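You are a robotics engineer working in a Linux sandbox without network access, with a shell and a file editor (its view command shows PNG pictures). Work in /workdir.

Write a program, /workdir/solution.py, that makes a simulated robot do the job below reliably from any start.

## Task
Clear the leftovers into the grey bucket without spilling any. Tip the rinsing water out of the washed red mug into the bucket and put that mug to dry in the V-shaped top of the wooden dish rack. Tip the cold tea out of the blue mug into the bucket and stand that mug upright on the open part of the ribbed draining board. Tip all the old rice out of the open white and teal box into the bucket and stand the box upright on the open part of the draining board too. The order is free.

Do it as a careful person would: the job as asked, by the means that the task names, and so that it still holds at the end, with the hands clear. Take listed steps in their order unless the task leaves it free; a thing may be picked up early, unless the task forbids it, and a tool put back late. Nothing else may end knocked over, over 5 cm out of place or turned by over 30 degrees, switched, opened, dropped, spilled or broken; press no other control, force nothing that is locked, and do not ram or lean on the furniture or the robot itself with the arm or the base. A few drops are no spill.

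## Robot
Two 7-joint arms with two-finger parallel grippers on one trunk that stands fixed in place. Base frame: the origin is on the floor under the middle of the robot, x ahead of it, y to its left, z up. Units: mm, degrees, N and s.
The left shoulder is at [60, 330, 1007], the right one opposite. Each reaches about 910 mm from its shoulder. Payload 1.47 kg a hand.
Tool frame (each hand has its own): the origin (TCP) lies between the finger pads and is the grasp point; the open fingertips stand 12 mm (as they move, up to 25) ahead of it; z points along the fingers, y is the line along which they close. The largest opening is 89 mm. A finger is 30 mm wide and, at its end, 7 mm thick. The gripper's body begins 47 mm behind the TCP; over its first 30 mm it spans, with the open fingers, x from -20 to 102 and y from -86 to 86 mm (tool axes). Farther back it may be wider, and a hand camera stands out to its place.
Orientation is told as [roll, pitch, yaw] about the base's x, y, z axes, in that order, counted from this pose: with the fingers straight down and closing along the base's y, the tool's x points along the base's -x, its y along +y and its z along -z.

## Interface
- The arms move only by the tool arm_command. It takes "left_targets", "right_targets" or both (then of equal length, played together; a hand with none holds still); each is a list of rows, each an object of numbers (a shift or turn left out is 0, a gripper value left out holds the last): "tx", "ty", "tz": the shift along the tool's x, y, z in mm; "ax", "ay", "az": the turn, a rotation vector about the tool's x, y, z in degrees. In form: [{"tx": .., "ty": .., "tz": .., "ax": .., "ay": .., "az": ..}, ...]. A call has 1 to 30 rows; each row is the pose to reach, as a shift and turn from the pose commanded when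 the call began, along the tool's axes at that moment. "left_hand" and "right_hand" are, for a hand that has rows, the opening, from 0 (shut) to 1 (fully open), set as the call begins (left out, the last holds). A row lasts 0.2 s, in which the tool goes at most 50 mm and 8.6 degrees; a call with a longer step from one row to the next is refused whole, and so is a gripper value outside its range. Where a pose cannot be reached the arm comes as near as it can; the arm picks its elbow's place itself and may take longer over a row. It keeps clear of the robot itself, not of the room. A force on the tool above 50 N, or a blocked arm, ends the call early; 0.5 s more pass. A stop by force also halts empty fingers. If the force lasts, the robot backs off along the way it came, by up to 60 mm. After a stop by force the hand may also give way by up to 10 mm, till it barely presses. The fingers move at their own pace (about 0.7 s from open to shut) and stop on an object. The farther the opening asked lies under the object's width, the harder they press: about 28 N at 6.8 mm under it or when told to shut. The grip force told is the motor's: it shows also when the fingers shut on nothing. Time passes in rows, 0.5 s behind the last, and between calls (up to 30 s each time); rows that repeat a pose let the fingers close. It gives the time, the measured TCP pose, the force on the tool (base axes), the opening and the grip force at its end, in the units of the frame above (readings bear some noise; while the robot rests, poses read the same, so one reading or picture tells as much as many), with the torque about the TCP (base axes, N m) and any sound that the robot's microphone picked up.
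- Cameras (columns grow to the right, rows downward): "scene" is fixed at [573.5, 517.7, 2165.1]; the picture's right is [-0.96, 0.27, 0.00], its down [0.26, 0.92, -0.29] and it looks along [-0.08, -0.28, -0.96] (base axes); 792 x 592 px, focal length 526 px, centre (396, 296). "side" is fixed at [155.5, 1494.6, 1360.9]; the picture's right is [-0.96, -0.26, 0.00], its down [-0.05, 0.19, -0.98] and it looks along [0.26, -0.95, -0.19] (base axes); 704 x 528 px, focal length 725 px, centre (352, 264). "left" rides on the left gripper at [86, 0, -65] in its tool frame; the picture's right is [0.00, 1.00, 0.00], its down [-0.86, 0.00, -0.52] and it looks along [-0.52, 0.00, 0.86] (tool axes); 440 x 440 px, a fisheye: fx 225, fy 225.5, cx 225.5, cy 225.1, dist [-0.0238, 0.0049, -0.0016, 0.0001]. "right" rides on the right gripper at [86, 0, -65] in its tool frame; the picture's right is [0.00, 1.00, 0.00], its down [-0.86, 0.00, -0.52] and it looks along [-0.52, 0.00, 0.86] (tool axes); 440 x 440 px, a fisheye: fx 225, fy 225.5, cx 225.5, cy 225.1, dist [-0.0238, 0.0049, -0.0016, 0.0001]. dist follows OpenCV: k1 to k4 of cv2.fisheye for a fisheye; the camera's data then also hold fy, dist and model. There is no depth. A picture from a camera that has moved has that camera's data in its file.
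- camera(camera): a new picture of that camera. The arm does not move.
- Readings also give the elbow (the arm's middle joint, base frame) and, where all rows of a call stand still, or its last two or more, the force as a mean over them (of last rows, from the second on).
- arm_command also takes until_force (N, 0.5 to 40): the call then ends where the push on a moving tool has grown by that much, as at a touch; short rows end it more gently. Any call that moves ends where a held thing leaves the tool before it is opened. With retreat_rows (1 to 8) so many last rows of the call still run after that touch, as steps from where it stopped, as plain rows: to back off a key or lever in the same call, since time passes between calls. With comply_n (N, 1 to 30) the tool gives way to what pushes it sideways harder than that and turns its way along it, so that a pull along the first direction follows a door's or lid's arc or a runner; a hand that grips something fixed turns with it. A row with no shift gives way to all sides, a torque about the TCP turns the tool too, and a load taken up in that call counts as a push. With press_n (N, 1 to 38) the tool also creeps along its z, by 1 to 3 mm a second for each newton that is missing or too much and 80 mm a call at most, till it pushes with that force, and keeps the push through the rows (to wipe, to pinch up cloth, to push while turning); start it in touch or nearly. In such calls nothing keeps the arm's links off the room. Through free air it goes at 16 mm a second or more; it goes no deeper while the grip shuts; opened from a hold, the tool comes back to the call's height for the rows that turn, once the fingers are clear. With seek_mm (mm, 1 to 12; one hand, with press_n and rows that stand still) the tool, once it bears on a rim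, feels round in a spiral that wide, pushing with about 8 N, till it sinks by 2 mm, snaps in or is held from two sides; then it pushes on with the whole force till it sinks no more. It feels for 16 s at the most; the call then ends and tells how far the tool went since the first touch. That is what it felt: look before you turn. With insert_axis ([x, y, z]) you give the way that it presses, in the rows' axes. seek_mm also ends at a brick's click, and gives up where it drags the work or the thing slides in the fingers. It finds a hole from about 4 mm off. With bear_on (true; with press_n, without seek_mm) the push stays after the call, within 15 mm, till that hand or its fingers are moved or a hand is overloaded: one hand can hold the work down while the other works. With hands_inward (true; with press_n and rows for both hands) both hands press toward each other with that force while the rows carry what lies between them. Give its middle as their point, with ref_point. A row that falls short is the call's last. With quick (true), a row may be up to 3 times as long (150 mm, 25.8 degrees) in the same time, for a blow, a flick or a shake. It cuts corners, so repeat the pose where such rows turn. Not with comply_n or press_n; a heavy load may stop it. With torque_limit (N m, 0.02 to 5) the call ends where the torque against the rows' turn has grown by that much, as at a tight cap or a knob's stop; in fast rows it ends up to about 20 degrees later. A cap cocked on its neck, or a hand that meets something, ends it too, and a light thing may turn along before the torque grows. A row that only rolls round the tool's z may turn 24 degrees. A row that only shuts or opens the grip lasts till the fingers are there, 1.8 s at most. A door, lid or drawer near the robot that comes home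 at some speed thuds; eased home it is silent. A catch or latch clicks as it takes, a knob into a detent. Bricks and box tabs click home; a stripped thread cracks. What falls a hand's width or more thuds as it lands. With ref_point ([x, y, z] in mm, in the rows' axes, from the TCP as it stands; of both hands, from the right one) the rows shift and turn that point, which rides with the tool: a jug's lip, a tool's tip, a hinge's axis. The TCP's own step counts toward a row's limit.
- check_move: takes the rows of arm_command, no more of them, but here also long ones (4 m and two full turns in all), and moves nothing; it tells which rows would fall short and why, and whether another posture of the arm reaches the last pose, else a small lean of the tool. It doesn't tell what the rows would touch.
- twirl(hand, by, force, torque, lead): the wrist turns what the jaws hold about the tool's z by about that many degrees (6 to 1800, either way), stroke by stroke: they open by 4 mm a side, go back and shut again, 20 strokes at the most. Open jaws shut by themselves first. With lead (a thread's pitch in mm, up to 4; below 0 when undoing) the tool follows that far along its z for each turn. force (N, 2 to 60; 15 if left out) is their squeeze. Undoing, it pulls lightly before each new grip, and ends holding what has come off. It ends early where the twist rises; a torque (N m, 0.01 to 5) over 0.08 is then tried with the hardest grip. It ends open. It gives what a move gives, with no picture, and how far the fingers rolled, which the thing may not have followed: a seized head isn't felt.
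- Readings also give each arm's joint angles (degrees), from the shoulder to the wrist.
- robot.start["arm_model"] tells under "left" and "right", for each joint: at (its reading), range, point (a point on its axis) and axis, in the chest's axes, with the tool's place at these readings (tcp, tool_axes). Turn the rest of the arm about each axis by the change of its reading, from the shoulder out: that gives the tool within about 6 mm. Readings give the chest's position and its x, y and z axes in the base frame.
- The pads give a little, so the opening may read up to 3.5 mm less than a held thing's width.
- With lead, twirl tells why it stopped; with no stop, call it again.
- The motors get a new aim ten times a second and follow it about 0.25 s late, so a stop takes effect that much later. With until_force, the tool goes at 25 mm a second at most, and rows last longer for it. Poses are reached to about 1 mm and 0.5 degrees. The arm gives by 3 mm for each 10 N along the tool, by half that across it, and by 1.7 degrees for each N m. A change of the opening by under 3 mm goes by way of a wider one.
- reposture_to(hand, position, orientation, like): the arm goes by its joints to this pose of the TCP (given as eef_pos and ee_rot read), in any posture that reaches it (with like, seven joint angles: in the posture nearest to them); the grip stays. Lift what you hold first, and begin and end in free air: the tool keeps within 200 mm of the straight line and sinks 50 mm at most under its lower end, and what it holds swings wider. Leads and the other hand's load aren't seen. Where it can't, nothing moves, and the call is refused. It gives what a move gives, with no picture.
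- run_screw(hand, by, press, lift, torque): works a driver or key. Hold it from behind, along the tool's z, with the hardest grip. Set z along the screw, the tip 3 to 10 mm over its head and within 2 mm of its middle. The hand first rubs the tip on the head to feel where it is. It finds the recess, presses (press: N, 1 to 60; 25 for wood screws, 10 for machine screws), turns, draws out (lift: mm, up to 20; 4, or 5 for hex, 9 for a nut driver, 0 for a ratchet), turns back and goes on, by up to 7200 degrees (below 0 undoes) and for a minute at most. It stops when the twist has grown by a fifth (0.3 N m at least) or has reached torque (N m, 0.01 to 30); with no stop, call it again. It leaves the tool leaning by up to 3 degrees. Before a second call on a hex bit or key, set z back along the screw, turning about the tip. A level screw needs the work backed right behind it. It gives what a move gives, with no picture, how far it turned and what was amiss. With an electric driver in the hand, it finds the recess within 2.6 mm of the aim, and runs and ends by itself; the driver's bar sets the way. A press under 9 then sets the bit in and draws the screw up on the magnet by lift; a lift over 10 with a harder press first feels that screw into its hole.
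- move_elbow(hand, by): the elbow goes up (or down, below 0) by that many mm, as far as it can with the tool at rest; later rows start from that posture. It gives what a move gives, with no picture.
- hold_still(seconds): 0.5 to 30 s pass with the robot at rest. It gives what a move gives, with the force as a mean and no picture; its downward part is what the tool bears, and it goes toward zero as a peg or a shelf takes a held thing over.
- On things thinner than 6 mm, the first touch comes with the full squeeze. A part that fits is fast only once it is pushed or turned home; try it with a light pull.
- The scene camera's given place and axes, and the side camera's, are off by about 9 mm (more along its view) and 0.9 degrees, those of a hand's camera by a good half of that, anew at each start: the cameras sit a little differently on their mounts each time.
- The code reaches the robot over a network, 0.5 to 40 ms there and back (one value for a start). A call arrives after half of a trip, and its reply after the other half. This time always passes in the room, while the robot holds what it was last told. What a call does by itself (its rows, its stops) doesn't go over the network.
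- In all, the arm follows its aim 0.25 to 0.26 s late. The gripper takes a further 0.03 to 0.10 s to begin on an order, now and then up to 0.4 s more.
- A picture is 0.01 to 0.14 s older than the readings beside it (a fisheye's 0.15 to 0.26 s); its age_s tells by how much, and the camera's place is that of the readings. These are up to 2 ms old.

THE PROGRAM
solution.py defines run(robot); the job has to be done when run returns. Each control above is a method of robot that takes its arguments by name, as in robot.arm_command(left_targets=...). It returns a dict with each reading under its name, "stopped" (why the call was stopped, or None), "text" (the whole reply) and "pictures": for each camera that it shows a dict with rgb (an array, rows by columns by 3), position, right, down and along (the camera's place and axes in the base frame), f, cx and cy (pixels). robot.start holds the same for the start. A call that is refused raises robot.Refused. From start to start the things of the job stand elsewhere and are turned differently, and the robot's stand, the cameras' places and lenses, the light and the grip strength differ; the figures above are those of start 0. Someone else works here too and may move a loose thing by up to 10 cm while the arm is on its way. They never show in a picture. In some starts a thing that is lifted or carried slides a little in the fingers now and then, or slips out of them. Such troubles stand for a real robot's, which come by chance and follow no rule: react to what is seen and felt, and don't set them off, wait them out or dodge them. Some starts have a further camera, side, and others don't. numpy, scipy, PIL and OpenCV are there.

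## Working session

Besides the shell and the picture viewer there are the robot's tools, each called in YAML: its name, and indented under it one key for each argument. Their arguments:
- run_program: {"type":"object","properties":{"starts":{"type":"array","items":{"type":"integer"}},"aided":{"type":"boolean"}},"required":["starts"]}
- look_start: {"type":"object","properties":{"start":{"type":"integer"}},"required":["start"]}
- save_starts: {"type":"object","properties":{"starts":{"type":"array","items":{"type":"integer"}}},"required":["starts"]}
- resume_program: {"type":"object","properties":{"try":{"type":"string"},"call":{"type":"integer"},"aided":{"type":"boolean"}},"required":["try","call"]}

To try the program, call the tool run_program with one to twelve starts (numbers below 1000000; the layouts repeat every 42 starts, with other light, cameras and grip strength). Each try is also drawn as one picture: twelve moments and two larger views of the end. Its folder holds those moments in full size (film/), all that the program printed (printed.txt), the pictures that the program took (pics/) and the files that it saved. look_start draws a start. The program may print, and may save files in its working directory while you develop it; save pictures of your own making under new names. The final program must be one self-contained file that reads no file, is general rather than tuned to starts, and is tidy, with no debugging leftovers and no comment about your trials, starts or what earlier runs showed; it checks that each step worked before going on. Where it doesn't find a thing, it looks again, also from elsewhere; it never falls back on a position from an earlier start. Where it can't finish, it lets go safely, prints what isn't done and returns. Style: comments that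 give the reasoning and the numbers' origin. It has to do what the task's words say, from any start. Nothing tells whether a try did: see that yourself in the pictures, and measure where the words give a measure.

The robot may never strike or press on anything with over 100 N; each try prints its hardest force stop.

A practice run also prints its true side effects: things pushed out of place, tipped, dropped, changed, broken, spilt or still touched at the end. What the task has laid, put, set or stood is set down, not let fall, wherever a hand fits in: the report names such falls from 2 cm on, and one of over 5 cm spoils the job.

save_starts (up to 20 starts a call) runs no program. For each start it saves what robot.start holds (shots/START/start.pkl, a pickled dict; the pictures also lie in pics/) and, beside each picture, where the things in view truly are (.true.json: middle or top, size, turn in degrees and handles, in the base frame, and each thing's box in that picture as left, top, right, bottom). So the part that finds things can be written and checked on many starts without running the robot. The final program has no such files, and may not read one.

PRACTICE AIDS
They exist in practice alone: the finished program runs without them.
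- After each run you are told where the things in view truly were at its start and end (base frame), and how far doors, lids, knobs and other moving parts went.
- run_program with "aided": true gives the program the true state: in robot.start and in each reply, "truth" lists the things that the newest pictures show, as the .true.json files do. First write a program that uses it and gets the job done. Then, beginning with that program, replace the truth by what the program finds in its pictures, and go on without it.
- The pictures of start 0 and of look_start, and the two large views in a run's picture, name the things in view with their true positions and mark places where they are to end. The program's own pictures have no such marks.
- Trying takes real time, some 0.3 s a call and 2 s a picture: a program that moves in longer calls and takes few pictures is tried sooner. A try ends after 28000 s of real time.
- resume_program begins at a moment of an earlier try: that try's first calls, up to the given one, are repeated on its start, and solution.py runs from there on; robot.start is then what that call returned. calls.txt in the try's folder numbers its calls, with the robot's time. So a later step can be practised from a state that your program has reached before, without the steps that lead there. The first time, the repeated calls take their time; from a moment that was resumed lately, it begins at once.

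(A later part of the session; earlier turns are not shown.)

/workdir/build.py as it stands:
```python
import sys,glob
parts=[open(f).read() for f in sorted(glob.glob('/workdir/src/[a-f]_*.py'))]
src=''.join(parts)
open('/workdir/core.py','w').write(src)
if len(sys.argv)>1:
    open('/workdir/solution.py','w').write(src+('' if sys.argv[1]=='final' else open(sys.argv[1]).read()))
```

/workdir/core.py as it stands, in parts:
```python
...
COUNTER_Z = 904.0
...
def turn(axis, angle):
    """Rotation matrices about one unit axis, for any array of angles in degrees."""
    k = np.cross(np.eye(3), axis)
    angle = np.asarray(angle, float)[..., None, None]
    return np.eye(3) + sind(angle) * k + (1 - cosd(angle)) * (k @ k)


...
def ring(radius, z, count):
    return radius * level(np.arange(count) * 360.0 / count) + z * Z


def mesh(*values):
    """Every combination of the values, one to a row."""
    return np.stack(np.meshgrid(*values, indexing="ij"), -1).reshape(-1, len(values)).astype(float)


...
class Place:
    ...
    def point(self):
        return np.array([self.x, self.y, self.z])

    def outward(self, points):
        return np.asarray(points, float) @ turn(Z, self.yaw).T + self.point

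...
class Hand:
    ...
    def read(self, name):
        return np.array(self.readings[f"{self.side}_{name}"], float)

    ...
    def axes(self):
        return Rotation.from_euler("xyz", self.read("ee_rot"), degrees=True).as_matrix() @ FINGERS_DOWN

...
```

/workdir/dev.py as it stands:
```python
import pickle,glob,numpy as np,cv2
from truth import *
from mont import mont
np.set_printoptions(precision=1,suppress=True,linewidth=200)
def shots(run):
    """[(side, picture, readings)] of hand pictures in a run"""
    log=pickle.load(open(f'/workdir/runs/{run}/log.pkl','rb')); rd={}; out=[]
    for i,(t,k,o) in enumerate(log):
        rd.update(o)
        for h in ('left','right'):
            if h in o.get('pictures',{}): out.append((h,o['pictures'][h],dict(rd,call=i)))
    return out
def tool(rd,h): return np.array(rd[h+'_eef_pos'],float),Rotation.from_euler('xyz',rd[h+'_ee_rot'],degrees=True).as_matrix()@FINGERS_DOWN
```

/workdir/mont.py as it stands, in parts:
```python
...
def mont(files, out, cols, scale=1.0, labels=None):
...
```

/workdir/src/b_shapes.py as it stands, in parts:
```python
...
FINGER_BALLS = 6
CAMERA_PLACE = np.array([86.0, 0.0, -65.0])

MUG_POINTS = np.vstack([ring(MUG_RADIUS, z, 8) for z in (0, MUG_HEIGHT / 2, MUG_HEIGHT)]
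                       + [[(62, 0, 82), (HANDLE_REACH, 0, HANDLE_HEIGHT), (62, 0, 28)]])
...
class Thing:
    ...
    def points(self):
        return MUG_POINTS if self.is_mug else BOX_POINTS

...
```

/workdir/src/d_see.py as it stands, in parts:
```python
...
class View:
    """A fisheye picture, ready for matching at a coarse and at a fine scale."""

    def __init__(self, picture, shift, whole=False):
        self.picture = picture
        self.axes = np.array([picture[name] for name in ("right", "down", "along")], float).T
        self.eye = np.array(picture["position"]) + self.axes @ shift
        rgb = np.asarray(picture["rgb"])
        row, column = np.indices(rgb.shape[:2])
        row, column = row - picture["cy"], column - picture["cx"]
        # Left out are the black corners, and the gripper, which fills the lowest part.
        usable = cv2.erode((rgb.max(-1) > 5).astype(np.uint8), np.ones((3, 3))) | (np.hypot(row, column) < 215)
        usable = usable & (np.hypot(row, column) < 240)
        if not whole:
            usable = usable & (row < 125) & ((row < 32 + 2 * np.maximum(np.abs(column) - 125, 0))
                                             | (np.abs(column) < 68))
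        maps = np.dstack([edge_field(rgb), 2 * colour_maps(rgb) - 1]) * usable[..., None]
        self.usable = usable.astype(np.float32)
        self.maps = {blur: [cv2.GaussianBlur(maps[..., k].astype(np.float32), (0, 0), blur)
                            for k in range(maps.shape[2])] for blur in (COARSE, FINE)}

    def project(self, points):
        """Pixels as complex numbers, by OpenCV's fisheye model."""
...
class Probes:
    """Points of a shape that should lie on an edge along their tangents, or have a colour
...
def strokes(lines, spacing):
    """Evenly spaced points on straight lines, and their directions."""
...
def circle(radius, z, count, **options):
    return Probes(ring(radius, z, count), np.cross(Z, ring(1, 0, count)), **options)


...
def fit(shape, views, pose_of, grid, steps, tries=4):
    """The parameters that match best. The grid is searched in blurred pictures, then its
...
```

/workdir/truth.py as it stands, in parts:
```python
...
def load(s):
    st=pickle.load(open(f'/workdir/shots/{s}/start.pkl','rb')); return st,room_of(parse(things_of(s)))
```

```bash
cd /workdir && cat t2.py t1.py t3.py t4.py exp3.py vis.py both.sh; ls runs
```

```text
from dev import *
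from scipy.optimize import minimize
def finger(p):
    L=[]
    for s in (1,-1):
        L+=[[(-12,s*44.4,p[0]),(12,s*44.4,p[0])],[(p[1],s*44.4,8),(p[1],s*44.4,-16)],[(15,s*47.5,p[2]),(15,s*50.5,p[2])],[(15,s*p[3],10),(15,s*p[3],0)],[(15,s*p[4],-5),(15,s*p[4],-20)]]
    return [Probes(*strokes(L,1.5))]
D=[]
for run in sorted(glob.glob('runs/009*')):
    for h in ('left','right'):
        S=[x for x in shots(run[5:]) if x[0]==h]; pic=dict(S[-1][1],rgb=np.max([p['rgb'] for _,p,_ in S],0)); D.append((h,View(pic,np.zeros(3),True),*tool(S[-1][2],h),1))
for s in range(32):
    st,_=load(s)
    for h in ('left','right'): D.append((h,View(st['pictures'][h],np.zeros(3),True),*tool(st,h),0))
def cal(d,p,grid=mesh(*[np.arange(-10,11,2)]*3)):
    h,v,tcp,ax,_=d
    return fit(finger(p),[v],lambda g:(np.tile(ax,(len(g),1,1)),tcp-g@v.axes.T),grid,[2,2,2],2)
p=np.array([11,-14.5,12,51.5,52.5])
for it in range(3):
    R=[cal(d,p) for d in D]; sh=np.array([r[0] for r in R]); sc=np.array([r[1] for r in R])
    print('score',np.percentile(sc[:16],[0,50,100])*100,np.percentile(sc[16:],[0,10,50,100])*100)
    ok=sc>0.35
    for h in ('left','right'):
        m=ok&np.array([d[0]==h for d in D]); print(h,'mean',sh[m].mean(0),'sd',sh[m].std(0),'max',abs(sh[m]).max(0))
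    f=lambda p:-np.mean([rate_poses(finger(p),[d[1]],d[3][None],(d[2]-d[1].axes@s)[None],FINE)[0][0] for d,s in zip(D[:16],sh)])
    p=minimize(f,p,method='Powell',options=dict(xtol=0.05,ftol=1e-4,maxiter=3)).x; print(p.round(2).tolist())
print(sh[:16]); print(np.array([sh[16+2*s+k] for s in (0,11,12,17,28,5,7,8) for k in (0,1)])-sh[:16])
import sys,time
from truth import *
np.set_printoptions(precision=0,suppress=True,linewidth=200)
PARK={'left':np.array([[-35,-35,0,110,0,125,0.]]),'right':np.array([[10,-45,0,120,0,120,0.]])}
def placed(p,stage):
    d=p.stages[stage][1]; f=d[:3]+level(d[3])*p.hold[2]; return Place(f[0],f[1],d[3]+p.hold[4])
for s in map(int,sys.argv[1:]):
    st,room=load(s); arms={h:Arm(st,h) for h in PARK}
    out=f'{s:2d} K{room.sink.point[:2]}'; t0=time.time()
    PL={}
    for h,o in (('left','right'),('right','left')):
        c,r,tcp,_=arms[o].balls(PARK[o]); PL[h]=Planner(arms[h],room,(c[0],r),0.12)
    red,box,blue=room.things
    for step in range(7):
        todo=[red] if not red.done else [t for t in (blue,box) if not t.done]
        if not todo: break
        p=None
        for how in ('direct','regrasp'):
            for t in todo:
                if p is None:
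                    p=getattr(PL[t.hand],how)(t,PARK[t.hand][0]); who=t
        if p is None:
            out+=f' | FAIL {todo[0].name}'; todo[0].done=True; todo[0].place=None; continue
        t=who
        if 'shift' in p.stages:
            t.place=placed(p,'stand'); out+=f' | re-{t.name[:3]} {p.merit:.2f} l{p.hold[0]:.0f}'
        else:
            t.done=True; t.place=None if t.to_rack else placed(p,'stand'); out+=f' | {t.name[:3]} {p.merit:.2f} r{p.hold[1]:.0f} t{p.hold[4]:.0f}'
            if t.place: out+=f' {room.sink.inward(t.place.point)[:2]-BOARD_MIDDLE}'
    print(out,f'{time.time()-t0:.0f}s',flush=True)
import sys,time,core
from truth import *
np.set_printoptions(precision=1,suppress=True,linewidth=200)
PARK={'left':np.array([[-35,-35,0,110,0,125,0.]]),'right':np.array([[10,-45,0,120,0,120,0.]])}
def play(self,thing,ways,stages):
    ends=[0]; out=f'   n0={len(ways)}'
    for stage in stages:
        if len(ways): ways=getattr(self,stage)(thing,ways)
        ends.append(ways.path.shape[1]-1); out+=f' {stage}:{len(ways)}'+(f'({ways.margin.max():.2f})' if len(ways) else '')
    print(out); return ways,ends
Planner.play=play
for a in sys.argv[1:]:
    s,k=map(int,a.split(':'))
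    st,room=load(s); arms={h:Arm(st,h) for h in PARK}; PL={}
    for h,o in (('left','right'),('right','left')):
        c,r,tcp,_=arms[o].balls(PARK[o]); PL[h]=Planner(arms[h],room,(c[0],r),0.12)
    t=room.things[k]
    if k: room.things[0].place=None; room.things[0].done=True
    print(s,t.name,room.sink.inward(t.place.point),t.place.yaw,'rack',room.sink.inward(room.rack.point),room.rack.yaw,'K',room.sink.point)
    p=PL[t.hand].regrasp(t,PARK[t.hand][0])
from truth import *
np.set_printoptions(precision=0,suppress=True,linewidth=200)
st,room=load(0); arm=Arm(st,'right')
for r,z,l in [(270,1260,20),(300,1260,22),(340,1260,25),(380,1260,22),(450,1250,18),(360,1290,48),(300,1300,42),(200,1220,15),(230,1230,30)]:
    pose=np.array([[60+r,-330,z,0,l,0.]]); q,m,f=arm.solve(np.array([[0,-20,0,90,0,90,0.]]),pose,30); print(r,z,l,q[0],m,f*100,pose[0,:3]+tool_axes(pose)[0]@CAMERA_PLACE-(60,-330,0))

import sys; sys.path.insert(0,'/workdir')
from devlog import Logged
from truth import parse, room_of
np.set_printoptions(precision=1,suppress=True,linewidth=200)
def run(robot):
    robot=Logged(robot)
    try: go(robot)
    finally: robot.save()
def go(robot):
    D=parse(robot.start['truth']); room=room_of(D); rd=dict(robot.start)
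    H={h:Hand(robot,h,rd) for h in ('left','right')}
    def st(h,tag): print(tag,len(robot.log)-1,'t',rd['time_s'],h.tcp,h.q,'F',h.read('force'),'T',rd[h.side+'_torque'],'w',h.read('grip_width'),h.read('grip_force'))
    PARK={'left':np.array([-35,-35,0,110,0,125,0.]),'right':np.array([10,-45,0,120,0,120,0.])}
    for h in H.values():
        q=h.q.copy(); q[6]=0; h.hop(q); h.hop(PARK[h.side]); st(h,'park')
    def peek(h,P,t):
        pose=np.array([[t.place.x,t.place.y,0,hd,31,0] for hd in np.arange(-90,91,30.)])
        pose[:,:3]=t.place.point+Z*(t.height+110)-tool_axes(pose)@np.array([86,0,-65.])
        p=P.postures(pose,np.zeros((len(pose),5))).best()
        if not len(p): print('no peek'); return
        for q in P.route(h.q,p.first[0]): h.hop(q)
        h.weight(1); robot.camera(camera=h.side)
    for t in [room.things[k] for k in (0,2,1)]:
        h=H[t.hand]; o=H['left' if t.hand=='right' else 'right']
        c,r,_,_=o.arm.balls(o.q[None]); P=Planner(h.arm,room,(c[0],r))
        if t.name=='rice box': peek(h,P,t)
        p=P.direct(t)
        if not len(p): print('no plan',t.name); continue
        p=p.best(); path=p.path[0]; print(t.name,p.hold,p.margin,'\n',path)
        for q in P.route(h.q,p.first[0]): h.hop(q)
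        pass; st(h,'pre'); print(p.first[0])
        print('w0',h.weight(3)); robot.camera(camera=t.hand)
        h.follow(path[:2],60); st(h,'at'); robot.camera(camera=t.hand)
        h.grip(0); st(h,'shut')
        h.follow(path[1:3],100); st(h,'up'); robot.camera(camera=t.hand)
        print('w1',h.weight(3),rd[h.side+'_torque'])
        h.follow(path[2:4],150); st(h,'over')
        for k in range(3,6):
            for a,b in ((0,.5),(.5,1)):
                seg=np.array([path[k]+a*(path[k+1]-path[k]),path[k]+b*(path[k+1]-path[k])])
                h.follow(seg,100,15)
                up=in_hand(np.array([0*Z,Z]),p.hold)[0]; up=h.axes@(up[1]-up[0])
                print('tilt %.0f'%np.degrees(np.arccos(up[2])),'w',h.weight(3),rd[h.side+'_torque'],h.read('grip_width'))
                if b==1 or k>3: robot.camera(camera=t.hand)
        robot.camera(camera='side')
        h.follow(path[6:-2]); st(h,'above'); print(p.q[0]); robot.camera(camera=t.hand)
        near=raised(path[-2],20); h.follow(np.array([path[-3],near]),100); st(h,'near')
        why=h.rows(np.array([raised(near,-1.5*i) for i in range(1,22)]),until_force=3.0); st(h,'touch'); print('planned',path[-2],why)
        robot.camera(camera=t.hand); robot.camera(camera='side')
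        print('w',h.weight(2))
        now=path[-2].copy(); now[:3]=h.tcp
        if t.to_rack:
            h.follow(np.array([now,raised(now,3)])); now=raised(now,3); h.grip(t.width+6)
        else: h.grip(89)
        st(h,'open'); h.follow(np.array([now,backed_off(now,STANDOFF),raised(backed_off(now,STANDOFF),100)]),80); st(h,'out'); h.grip(89); robot.camera(camera=t.hand)
        t.done=True; t.place=None
        if not t.to_rack:
            d=p.down[0]; f=d[:3]+level(d[3])*p.hold[0,2]; t.place=Place(f[0],f[1],d[3]+p.hold[0,4]); print(t.place)
        if not t.to_rack: peek(h,P,t)
        for q in P.route(h.q,PARK[h.side]): h.hop(q)
import numpy as np, cv2, pickle
from scipy.spatial.transform import Rotation as Rot
from scipy.optimize import least_squares
class View:
    def __init__(s,pic,mount=None):
        s.rgb=pic['rgb']; s.p0=np.array(pic['position'],float)
        M=np.array([pic['right'],pic['down'],pic['along']],float).T
        u,_,vt=np.linalg.svd(M); s.R0=u@vt
        s.f=np.array([pic['f'],pic.get('fy',pic['f'])]); s.c=np.array([pic['cx'],pic['cy']]); s.k=pic.get('dist') if pic.get('model')=='fisheye' else None
        s.set(np.zeros(6) if mount is None else mount)
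    def set(s,m):
        s.p=s.p0+s.R0@m[:3]; s.R=s.R0@Rot.from_rotvec(np.radians(m[3:])).as_matrix()
    def proj(s,P):
        c=(np.asarray(P,float)-s.p)@s.R
        if s.k is None: return c[...,:2]/np.maximum(c[...,2:],1e-3)*s.f+s.c
        r=np.maximum(np.hypot(c[...,0],c[...,1]),1e-9); t=np.arctan2(r,c[...,2]); t2=t*t; k=s.k
        d=t*(1+t2*(k[0]+t2*(k[1]+t2*(k[2]+t2*k[3]))))
        return c[...,:2]*(d/r)[...,None]*s.f+s.c
    def local(s,uv):
        n=(np.asarray(uv,float)-s.c)/s.f
        if s.k is None:
            d=np.concatenate([n,np.ones_like(n[...,:1])],-1); return d/np.linalg.norm(d,axis=-1,keepdims=True)
        d=np.maximum(np.hypot(n[...,0],n[...,1]),1e-9); t=d.copy(); k=s.k
        for _ in range(6):
            t2=t*t; t=d/(1+t2*(k[0]+t2*(k[1]+t2*(k[2]+t2*k[3]))))
        return np.concatenate([n*(np.sin(t)/d)[...,None],np.cos(t)[...,None]],-1)
    def rays(s,uv): return s.local(uv)@s.R.T
    def onz(s,uv,z):
        d=s.rays(uv); return s.p+d*((z-s.p[2])/d[...,2])[...,None]
    def ortho(s,x0,x1,y0,y1,z,res=1.0,img=None):
        X,Y=np.meshgrid(np.arange(x1,x0,-res),np.arange(y1,y0,-res),indexing='ij')
        uv=s.proj(np.stack([X,Y,np.full_like(X,z,dtype=float)],-1)).astype(np.float32)
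        return cv2.remap(s.rgb if img is None else img,uv[...,0],uv[...,1],cv2.INTER_CUBIC)
def pics(run,cam):
    log=pickle.load(open(f'/workdir/runs/{run}/log.pkl','rb'))
    return [o['pictures'][cam] for t,k,o in log if cam in o.get('pictures',{})]
def tri(views,uvs):
    A=np.zeros((3,3)); b=np.zeros(3)
    for v,uv in zip(views,uvs):
        d=v.rays(np.array(uv,float)); M=np.eye(3)-np.outer(d,d); A+=M; b+=M@v.p
    return np.linalg.solve(A,b)
def feats(v,sift):
    """SIFT in a virtual pinhole that looks straight down"""
    f=300.; n=760
    g=(np.arange(n)-n/2)/f
    look=v.R[:,2].copy(); look=0.35*look+0.65*np.array([0,0,-1.]); look/=np.linalg.norm(look)
    r=np.cross(look,[1,0,0.]); r/=np.linalg.norm(r); d=np.cross(look,r)
    D=look+g[None,:,None]*r+g[:,None,None]*d
    uv=v.proj(v.p+D*100).astype(np.float32)
    m=np.zeros(v.rgb.shape[:2],np.uint8); cv2.circle(m,(225,225),228,255,-1); m[:4]=0;m[:,:4]=0;m[:,-4:]=0
    m[345:]=0; m[245:,:180]=0; m[245:,290:]=0
    im=cv2.remap(cv2.cvtColor(v.rgb,cv2.COLOR_RGB2GRAY),uv[...,0],uv[...,1],cv2.INTER_CUBIC)
    mk=cv2.remap(m,uv[...,0],uv[...,1],cv2.INTER_NEAREST)
    kp=sift.detect(im,mk)
    seen=set(); K=[]
    for k in kp:
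        if k.pt not in seen: seen.add(k.pt); k.angle=0; K.append(k)
    K,des=sift.compute(im,K)
    pt=np.array([k.pt for k in K]); DD=look+((pt[:,0]-n/2)/f)[:,None]*r+((pt[:,1]-n/2)/f)[:,None]*d
    DD/=np.linalg.norm(DD,axis=1)[:,None]
    return DD@v.R,des
def calib(views,verbose=True):
    sift=cv2.SIFT_create(contrastThreshold=0.012,enable_precise_upscale=True)
    F=[feats(v,sift) for v in views]; bf=cv2.BFMatcher(); I=[];J=[];A=[];B=[]
    for i in range(len(views)):
        for j in range(i):
            if np.linalg.norm(views[i].p-views[j].p)<30: continue
            for a,b in bf.knnMatch(F[i][1],F[j][1],k=2):
                if a.distance<0.75*b.distance: I.append(i);J.append(j);A.append(F[i][0][a.queryIdx]);B.append(F[j][0][a.trainIdx])
    I,J,A,B=map(np.array,(I,J,A,B)); R0=np.array([v.R0 for v in views]); p0=np.array([v.p0 for v in views])
    def res(m):
        R=R0@Rot.from_rotvec(np.radians(m[3:])).as_matrix(); p=p0+R0@m[:3]
        a=np.einsum('nij,nj->ni',R[I],A); b=np.einsum('nij,nj->ni',R[J],B); t=p[J]-p[I]
        na=np.cross(t,a); nb=np.cross(t,b)
        return 225*np.sum(na*b,1)/np.sqrt((na**2).sum(1)+(nb**2).sum(1))
    m=np.zeros(6); sig=np.array([5,5,5,.5,.5,.5])
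    for sc in (6,2,0.7,0.3):
        for _ in range(4):
            w=1/(1+(res(m)/sc)**2)
            r=least_squares(lambda m:np.r_[w*res(m)/0.3,m/sig],m); m=r.x
    e=res(m); sd=np.sqrt(np.diag(np.linalg.inv(r.jac.T@r.jac)))
    if verbose: print('matches',len(e),'inl',(abs(e)<0.7).sum(),'med',np.median(abs(e)).round(2),'m',m.round(2),'sd',sd.round(2))
    return m
export OMP_NUM_THREADS=1 OPENBLAS_NUM_THREADS=1
python3 $1 $(seq 0 15) > o1.txt 2>&1 &
python3 $1 $(seq 16 31) > o2.txt 2>&1; wait; cat o1.txt o2.txt
003_start10
004_start10
005_start19
006_start19
007_start19
008_start19
009_start0
009_start11
009_start12
009_start17
009_start28
009_start5
009_start7
009_start8
```

View /workdir/start0/pics/000_scene.png

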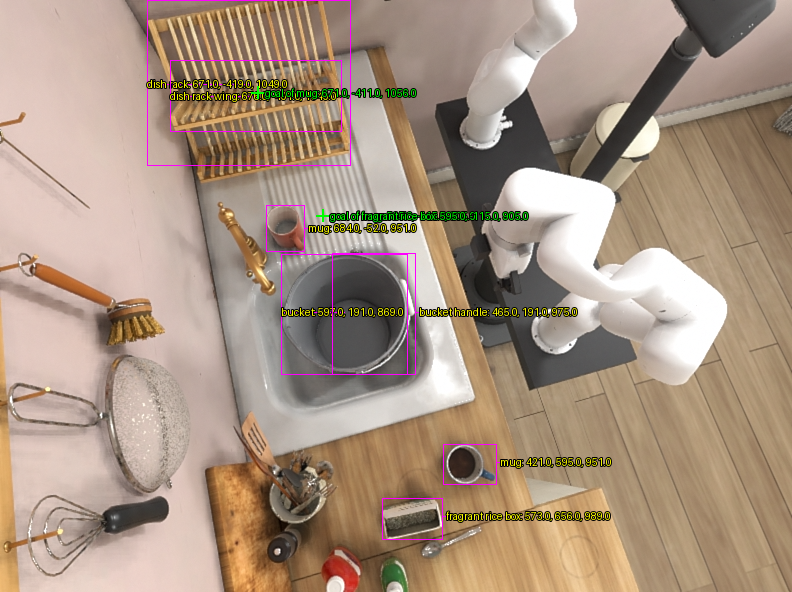

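```bash
cd /workdir && cat > t5.py <<'E'
from dev import *
import sys
for run in sys.argv[1:]:
    S=shots(run)
    mont([cv2.cvtColor(np.asarray(p['rgb']),cv2.COLOR_RGB2BGR) for h,p,rd in S],f'v/{run}.png',4,1.0,[f'{i} {h}' for i,(h,p,rd) in enumerate(S)])
    for h,p,rd in S:
        tcp,ax=tool(rd,h); print(h,(np.array(p['position'])-tcp)@ax, np.array([p[k] for k in ('right','down','along')])@ax*100, p.get('age_s'))
E
cat mont.py; python3 t5.py 009_start11
```

```text
import sys, cv2, numpy as np
def mont(files, out, cols, scale=1.0, labels=None):
    ims=[]
    for i,f in enumerate(files):
        im=cv2.imread(f) if isinstance(f,str) else f
        if scale!=1: im=cv2.resize(im,None,fx=scale,fy=scale,interpolation=cv2.INTER_AREA if scale<1 else cv2.INTER_CUBIC)
        im=im.copy()
        if labels: cv2.putText(im,str(labels[i]),(5,20),cv2.FONT_HERSHEY_SIMPLEX,0.6,(0,255,255),2)
        ims.append(im)
    h=max(i.shape[0] for i in ims); w=max(i.shape[1] for i in ims)
    rows=(len(ims)+cols-1)//cols
    M=np.zeros((rows*h,cols*w,3),np.uint8)
    for k,im in enumerate(ims):
        r,c=divmod(k,cols); M[r*h:r*h+im.shape[0],c*w:c*w+im.shape[1]]=im
    cv2.imwrite(out,M)
if __name__=='__main__':
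    mont(sys.argv[4:],sys.argv[1],int(sys.argv[2]),float(sys.argv[3]),[f.split('/')[-1][:-4] for f in sys.argv[4:]])
left [ 85.9  -0.4 -63.6] [[  0.1 100.   -0. ]
 [-85.6   0.  -51.7]
 [-51.7   0.1  85.6]] 0.192
right [ 86.4   1.  -65.5] [[  0.  100.   -0.1]
 [-85.6   0.  -51.8]
 [-51.8   0.1  85.6]] 0.22
left [ 85.9   0.6 -63.4] [[ -0.  100.   -0.1]
 [-85.6  -0.  -51.7]
 [-51.7   0.1  85.6]] 0.179
right [ 87.1  -1.  -64.8] [[ -0.  100.   -0. ]
 [-85.6  -0.  -51.7]
 [-51.7  -0.   85.6]] 0.227
right [ 86.7  -1.  -65.2] [[  0.  100.    0. ]
 [-85.6   0.  -51.6]
 [-51.6  -0.   85.7]] 0.213
right [ 86.5  -1.  -65. ] [[  0.1 100.    0.2]
 [-85.6   0.1 -51.7]
 [-51.7  -0.1  85.6]] 0.214
right [ 86.7  -1.2 -65.4] [[  0.1 100.    0.1]
 [-85.6   0.1 -51.6]
 [-51.6  -0.1  85.6]] 0.217
left [ 86.2   0.4 -63.2] [[  0.1 100.    0. ]
 [-85.6   0.1 -51.7]
 [-51.7   0.   85.6]] 0.2
left [ 86.    0.4 -63.4] [[  0.1 100.   -0. ]
 [-85.6   0.  -51.6]
 [-51.6   0.   85.6]] 0.198
left [ 86.2   0.3 -63.5] [[  0.1 100.    0. ]
 [-85.7   0.1 -51.6]
 [-51.6   0.   85.7]] 0.179
```

View /workdir/v/009_start11.png

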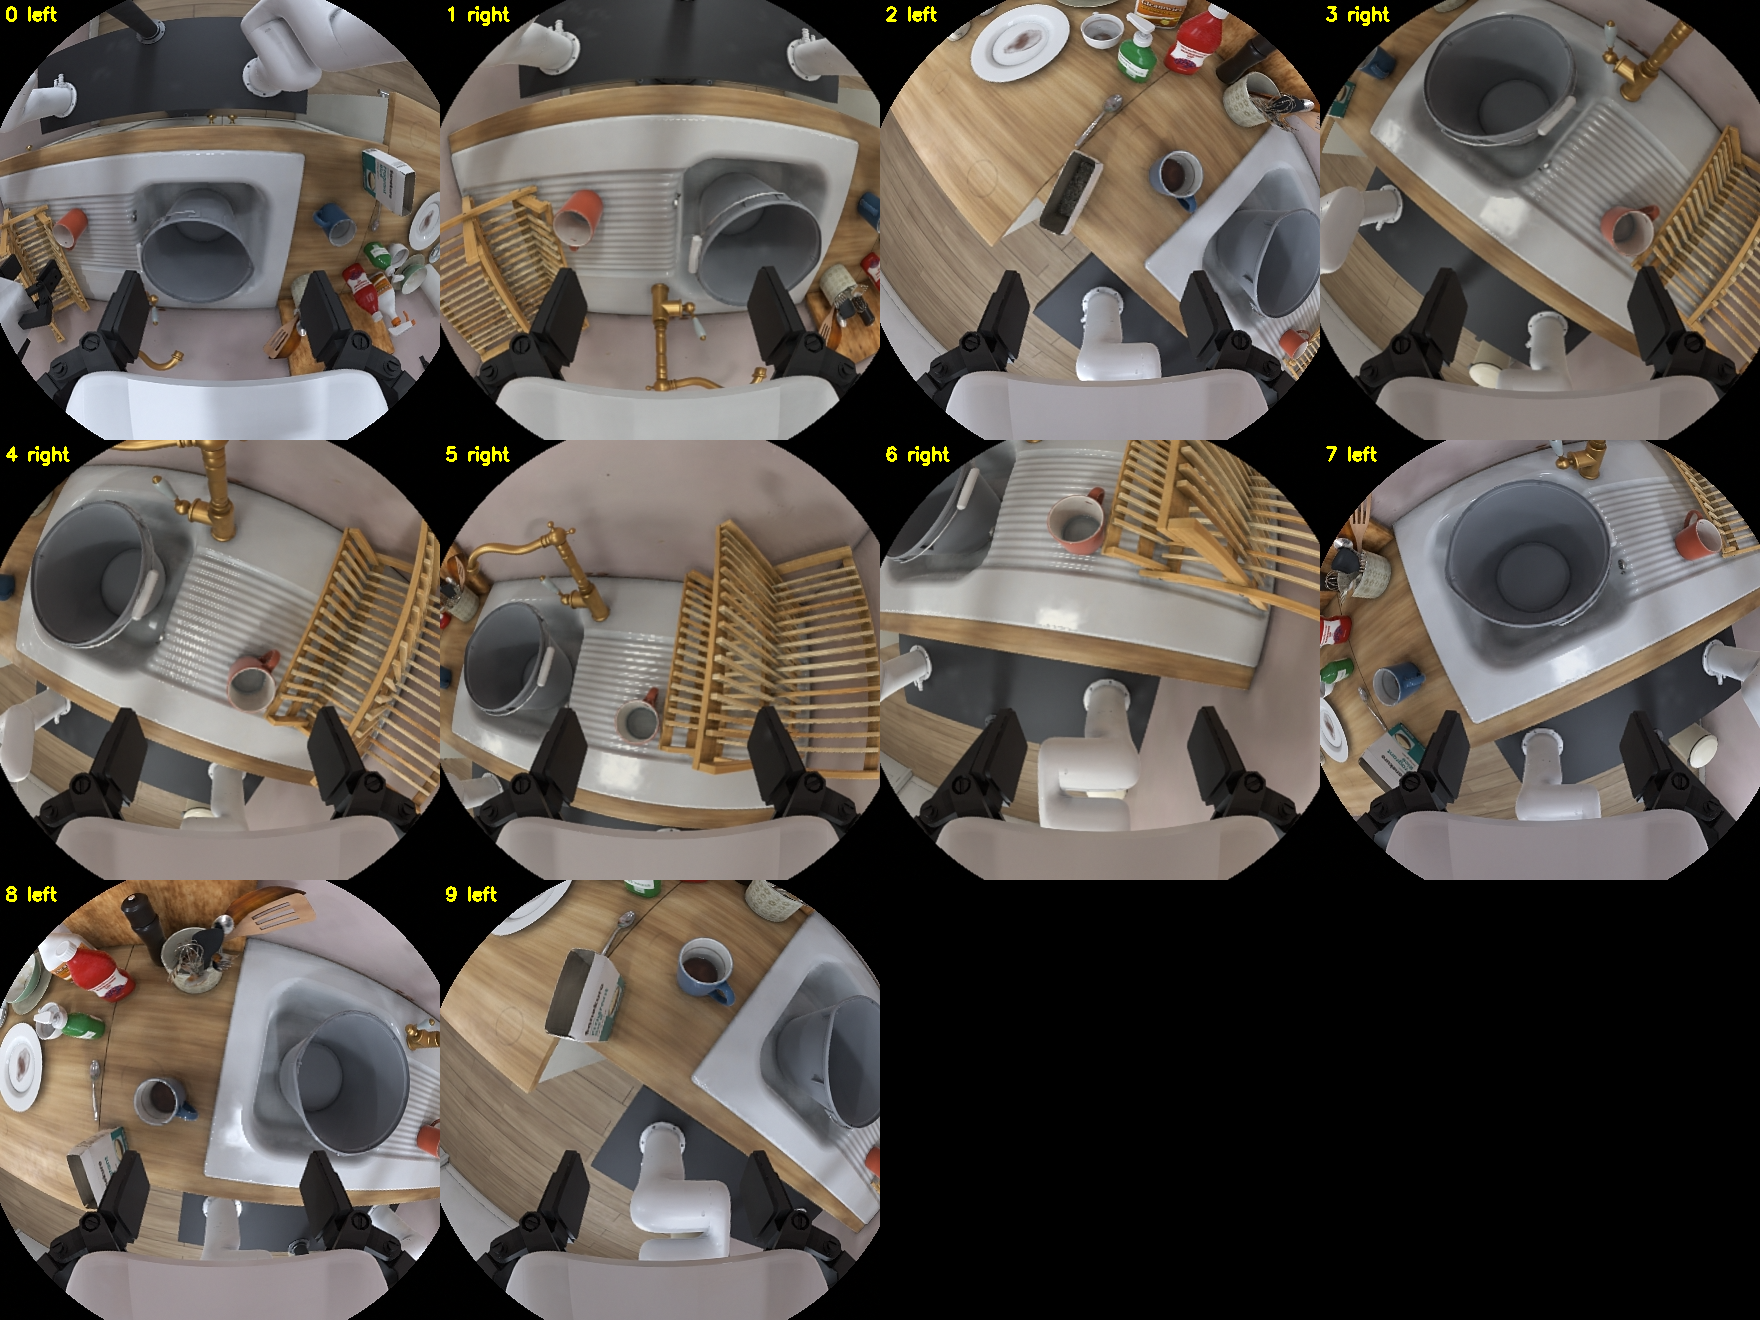

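```bash
cd /workdir && python3 - <<'E'
import re
s=open('src/d_see.py').read()
s=s.replace('''    def __init__(self, picture, shift, whole=False):
        self.picture = picture
        self.axes = np.array([picture[name] for name in ("right", "down", "along")], float).T
        self.eye = np.array(picture["position"]) + self.axes @ shift
''','''    def __init__(self, picture, eye, axes, whole=False):
        self.picture, self.eye, self.axes = picture, eye, axes
''')
s+='''

def upright(places):
    """Poses from rows of x, y and heading, standing on the worktop."""
    return turn(Z, places[:, 2]), np.column_stack([places[:, :2], np.full(len(places), COUNTER_Z)])


def camera_shift(pictures):
    """How far the camera sits from its nominal place, in its own axes, going by where it sees
    the open fingers. They are black and the same in all pictures, so they stand out in the
    brightest value of each pixel. The mount's error in angle is mostly taken up too."""
    picture = dict(pictures[0], rgb=np.max([one["rgb"] for one in pictures], 0))
    outline = np.array([((-12, 44.4, 11.4), (12, 44.4, 11.4)), ((-14.5, 44.4, 8), (-14.5, 44.4, -16)),
                        ((15, 47.5, 11.1), (15, 50.5, 11.1)), ((15, 51.65, 10), (15, 51.65, 0)),
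                        ((15, 52.7, -5), (15, 52.7, -20))])
    fingers = [Probes(*strokes(np.vstack([outline, outline * (1, -1, 1)]), 1.5))]
    shift, score, _ = fit(fingers, [View(picture, CAMERA_PLACE, CAMERA_AXES, whole=True)],
                          lambda shifts: (np.tile(np.eye(3), (len(shifts), 1, 1)), -shifts @ CAMERA_AXES.T),
                          mesh(np.arange(-12, 13, 1.5), np.arange(-12, 13, 1.5), np.arange(-21, 22, 3)), (1.5, 1.5, 3))
    return shift, score
'''
open('src/d_see.py','w').write(s)
s=open('src/b_shapes.py').read()
s=s.replace('''CAMERA_PLACE = np.array([86.0, 0.0, -65.0])
''','''CAMERA_PLACE = np.array([86.0, 0.0, -65.0])
CAMERA_AXES = np.array([(0, -0.856, -0.517), (1, 0, 0), (0, -0.517, 0.856)])    # right, down, along
''')
open('src/b_shapes.py','w').write(s)
E
cat >> dev.py <<'E'
def cam_axes(p): return np.array([p[k] for k in ('right','down','along')],float).T
def views_of(run,base='tcp',ncal=None):
    S=shots(run); sh={}
    for h in ('left','right'):
        P=[p for k,p,rd in S if k==h and rd[h+'_grip_width']>87]
        sh[h]=camera_shift(P[:ncal])
    V=[]
    for h,p,rd in S:
        tcp,ax=tool(rd,h); A=cam_axes(p)
        v=View(p,(tcp+ax@CAMERA_PLACE if base=='tcp' else np.array(p['position']))+A@sh[h][0],A); v.side=h; v.rd=rd; V.append(v)
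    return V,sh
def big(v,k=2): return cv2.resize(cv2.cvtColor(np.asarray(v.picture['rgb']),cv2.COLOR_RGB2BGR),None,fx=k,fy=k,interpolation=cv2.INTER_CUBIC)
def px(v,P,k=1):
    c=v.project(np.asarray(P,float)); return (np.stack([c.real,c.imag],-1)+0.5)*k-0.5
def line(im,v,P,col=(0,255,0),k=2,n=12):
    P=np.asarray(P,float); Q=np.concatenate([np.linspace(a,b,n) for a,b in zip(P[:-1],P[1:])])
    cv2.polylines(im,[np.round(px(v,Q,k)*16).astype(np.int32)],False,col,1,cv2.LINE_AA,4)
def dots(im,v,P,col=(0,255,0),k=2,r=1):
    for u in px(v,P,k): cv2.circle(im,tuple(np.round(u*16).astype(int).tolist()),r*16,col,-1,cv2.LINE_AA,4)
def crop(im,v,P,k,half):
    u=px(v,P,k); return cv2.getRectSubPix(im,(2*half,2*half),(float(u[0]),float(u[1])))
def show(v,shape,axes,origin,k=2,im=None):
    im=big(v,k) if im is None else im
    for p in shape:
        P=p.points@axes.T+origin
        if p.normals is not None: P=P[((v.eye-P)*(p.normals@axes.T)).sum(1)>0]
        if len(P): dots(im,v,P,(0,255,0) if not p.colour else (0,255,255) if p.sign>0 else (255,0,255),k)
    return im
RUNS=[r[5:] for r in sorted(glob.glob('runs/009*'))]
def start_of(run): return int(run.split('start')[1])
E
python3 build.py; cat > t2.py <<'E'
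from dev import *
for base in ('tcp','pic'):
  E=[]
  for run in RUNS:
    V,sh=views_of(run,base); st,room=load(start_of(run))
    if base=='tcp': print(run,sh)
    for t in (room.things[0],room.things[2]):
        shape=[circle(38.5,95,40)]
        for i,v in enumerate(V):
            d=t.place.point+95*Z-v.eye
            if np.linalg.norm(d)>420: continue
            g=mesh(np.arange(-4,5,2)+t.place.x,np.arange(-4,5,2)+t.place.y,[0])
            p,s,seen=fit(shape,[v],upright,g,(2,2,0),1)
            if seen>0.9: E.append([*(p[:2]-t.place.point[:2]),s*100,v.side=='left',i])
  E=np.array(E)
  for k in (0,1): print(base,k,E[E[:,3]==k].mean(0),E[E[:,3]==k].std(0))
E
python3 t2.py
```

```text
009_start0 {'left': (array([ 2.2, -4.4, -1.5]), np.float64(0.759870201621864)), 'right': (array([-3.2, -2.8,  3.1]), np.float64(0.7951754803060987))}
009_start11 {'left': (array([ 0.6, -1.7, -5.2]), np.float64(0.7641080395959731)), 'right': (array([-0.8,  1.3,  2.5]), np.float64(0.7765093807024147))}
009_start12 {'left': (array([-4.5, -3.9, -7.3]), np.float64(0.7633965675316099)), 'right': (array([-1.7, -6. ,  6.2]), np.float64(0.7966186381818277))}
009_start17 {'left': (array([-7.7,  4.4,  1.4]), np.float64(0.7770454596389419)), 'right': (array([-4. ,  1.8,  8.1]), np.float64(0.778060656209546))}
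009_start28 {'left': (array([3.6, 0.5, 4.7]), np.float64(0.7771487052390156)), 'right': (array([-4.1,  0. ,  9.8]), np.float64(0.7842813591043474))}
009_start5 {'left': (array([-1.8,  0.9, -9.1]), np.float64(0.7404791541224818)), 'right': (array([2.7, 3.7, 1.5]), np.float64(0.7919678178074239))}
009_start7 {'left': (array([-2.4, -5.4, 15.8]), np.float64(0.7720500726233284)), 'right': (array([-4.1, -2.3, 10.7]), np.float64(0.790688857753499))}
009_start8 {'left': (array([-0.6,  2.7,  6. ]), np.float64(0.7536214068017414)), 'right': (array([ 0.3, -1.6,  1. ]), np.float64(0.8026145020138179))}
tcp 0 [ 1.8  1.3 43.6  0.   4. ] [2.6 1.9 6.1 0.  1.2]
tcp 1 [ 0.7  0.9 58.8  1.   5.8] [1.7 1.6 7.6 0.  3.4]
pic 0 [ 2.7  1.8 43.3  0.   4. ] [2.6 2.  6.4 0.  1.2]
pic 1 [ 0.4  1.  58.6  1.   5.8] [2.  1.9 7.6 0.  3.4]
```

```bash
cd /workdir && cat > t2.py <<'E'
from dev import *
V,sh=views_of('008_start19'); print(sh)
mont([big(v,1) for v in V],'v/a.png',8,0.5,[f"{i} c{v.rd['call']}" for i,v in enumerate(V)])
E
python3 t2.py
```

```text
{'left': (array([-2.6,  4.3,  2.4]), np.float64(0.6220565026680799)), 'right': (array([ 2.5, -0.1, 14.6]), np.float64(0.7749767122085497))}
```

View /workdir/v/a.png

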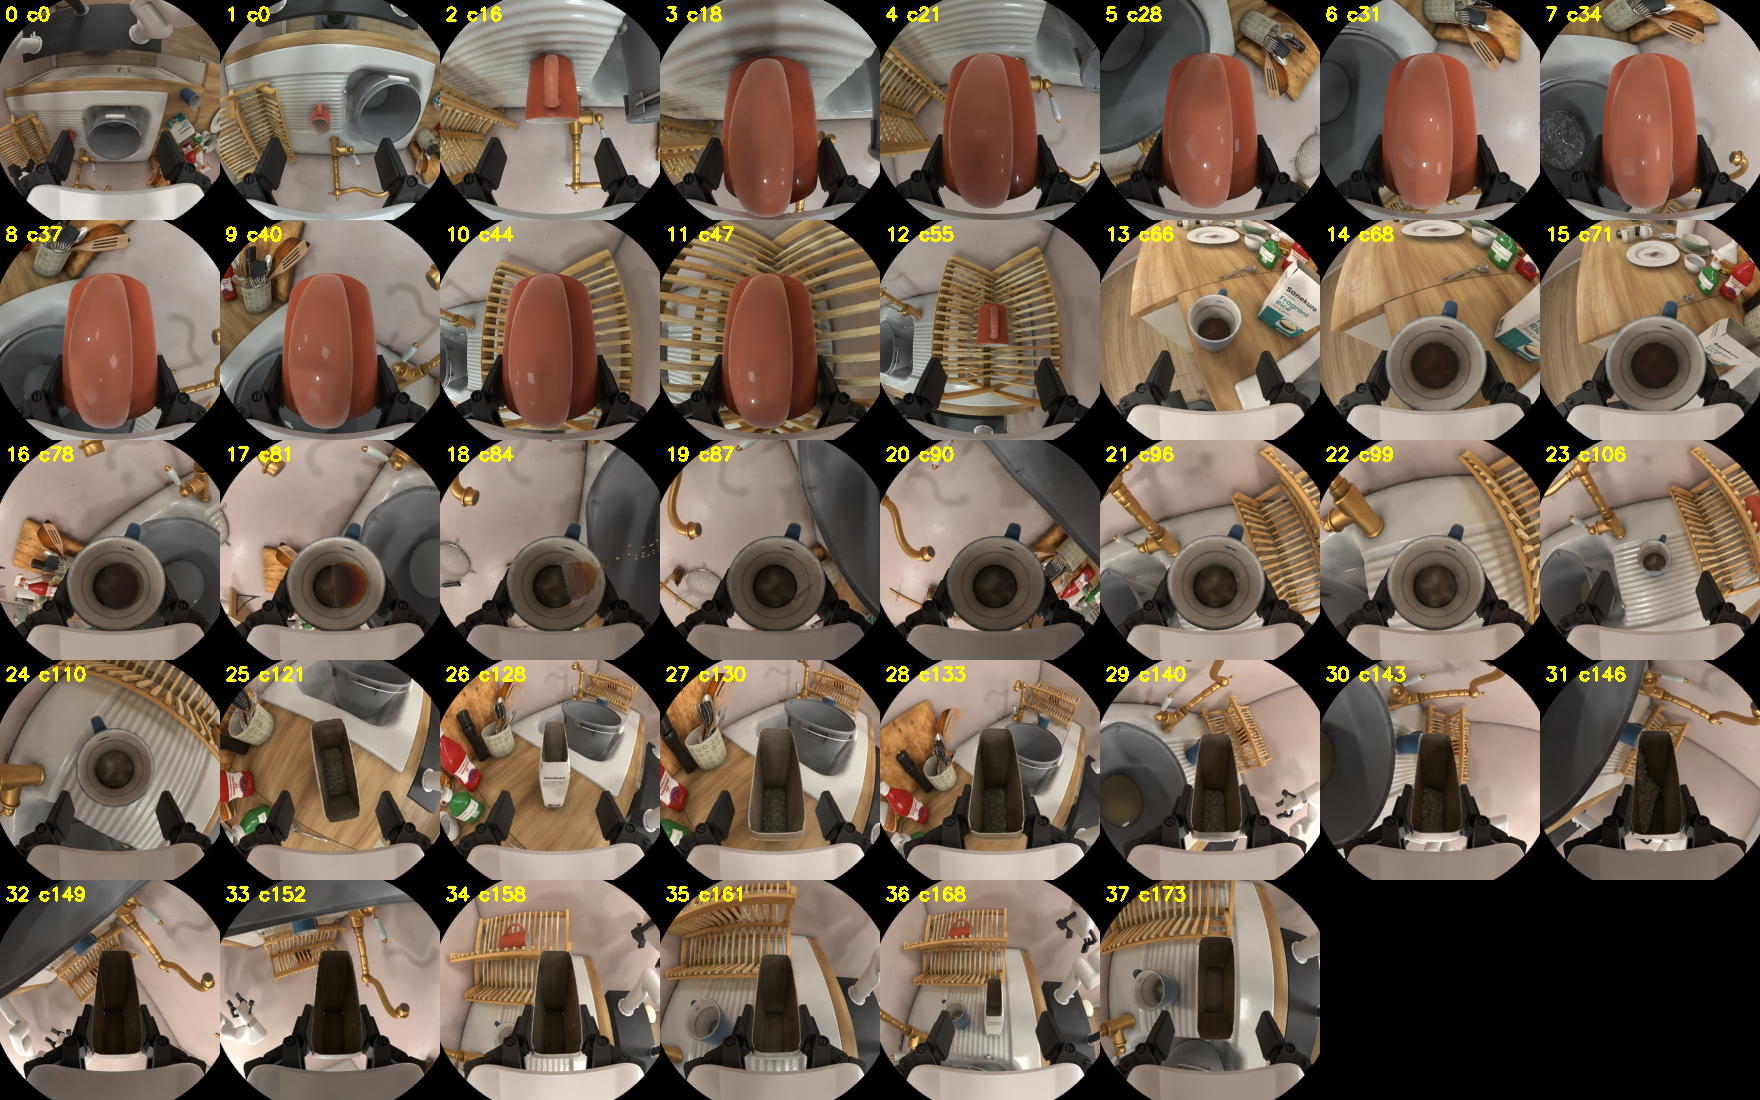

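```bash
cd /workdir && cat > t2.py <<'E'
from dev import *
V,sh=views_of('008_start19'); st,room=load(19); red,box,blue=room.things
print(red.place,box.place,blue.place)
O=[]
def mug(im,v,P,k):
    for r,z in ((39,95),(35,95),(39,0)): dots(im,v,P.outward(ring(r,z,36)),k=k)
    dots(im,v,P.outward([(x,y,z) for x,z in ((45,82),(62,82),(72,72),(77,55),(72,38),(62,28),(45,25)) for y in (-7,7)]),(0,255,255),k)
def bx(im,v,P,k):
    for z in (0,170): dots(im,v,P.outward(strokes([[(a*57.5,-24,z),(a*57.5,24,z)] for a in (1,-1)]+[[(-57.5,a*24,z),(57.5,a*24,z)] for a in (1,-1)],6)[0]),k=k)
for i,t,k in ((2,red,3),(13,blue,3),(14,blue,2),(25,box,2.2),(26,box,2.5),(13,box,2.5)):
    v=V[i]; im=big(v,k); (mug if t.is_mug else bx)(im,v,t.place,k); O.append(crop(im,v,t.place.point+Z*t.height*0.7,k,280))
mont(O,'v/a.png',3)
E
python3 t2.py
```

```text
Place(x=np.float64(630.9739611603369), y=np.float64(-79.99438316861593), yaw=177.0, z=904.0) Place(x=523.0, y=549.0, yaw=-50.0, z=904.0) Place(x=np.float64(355.83208020644304), y=np.float64(574.628677106876), yaw=54.0, z=904.0)
```

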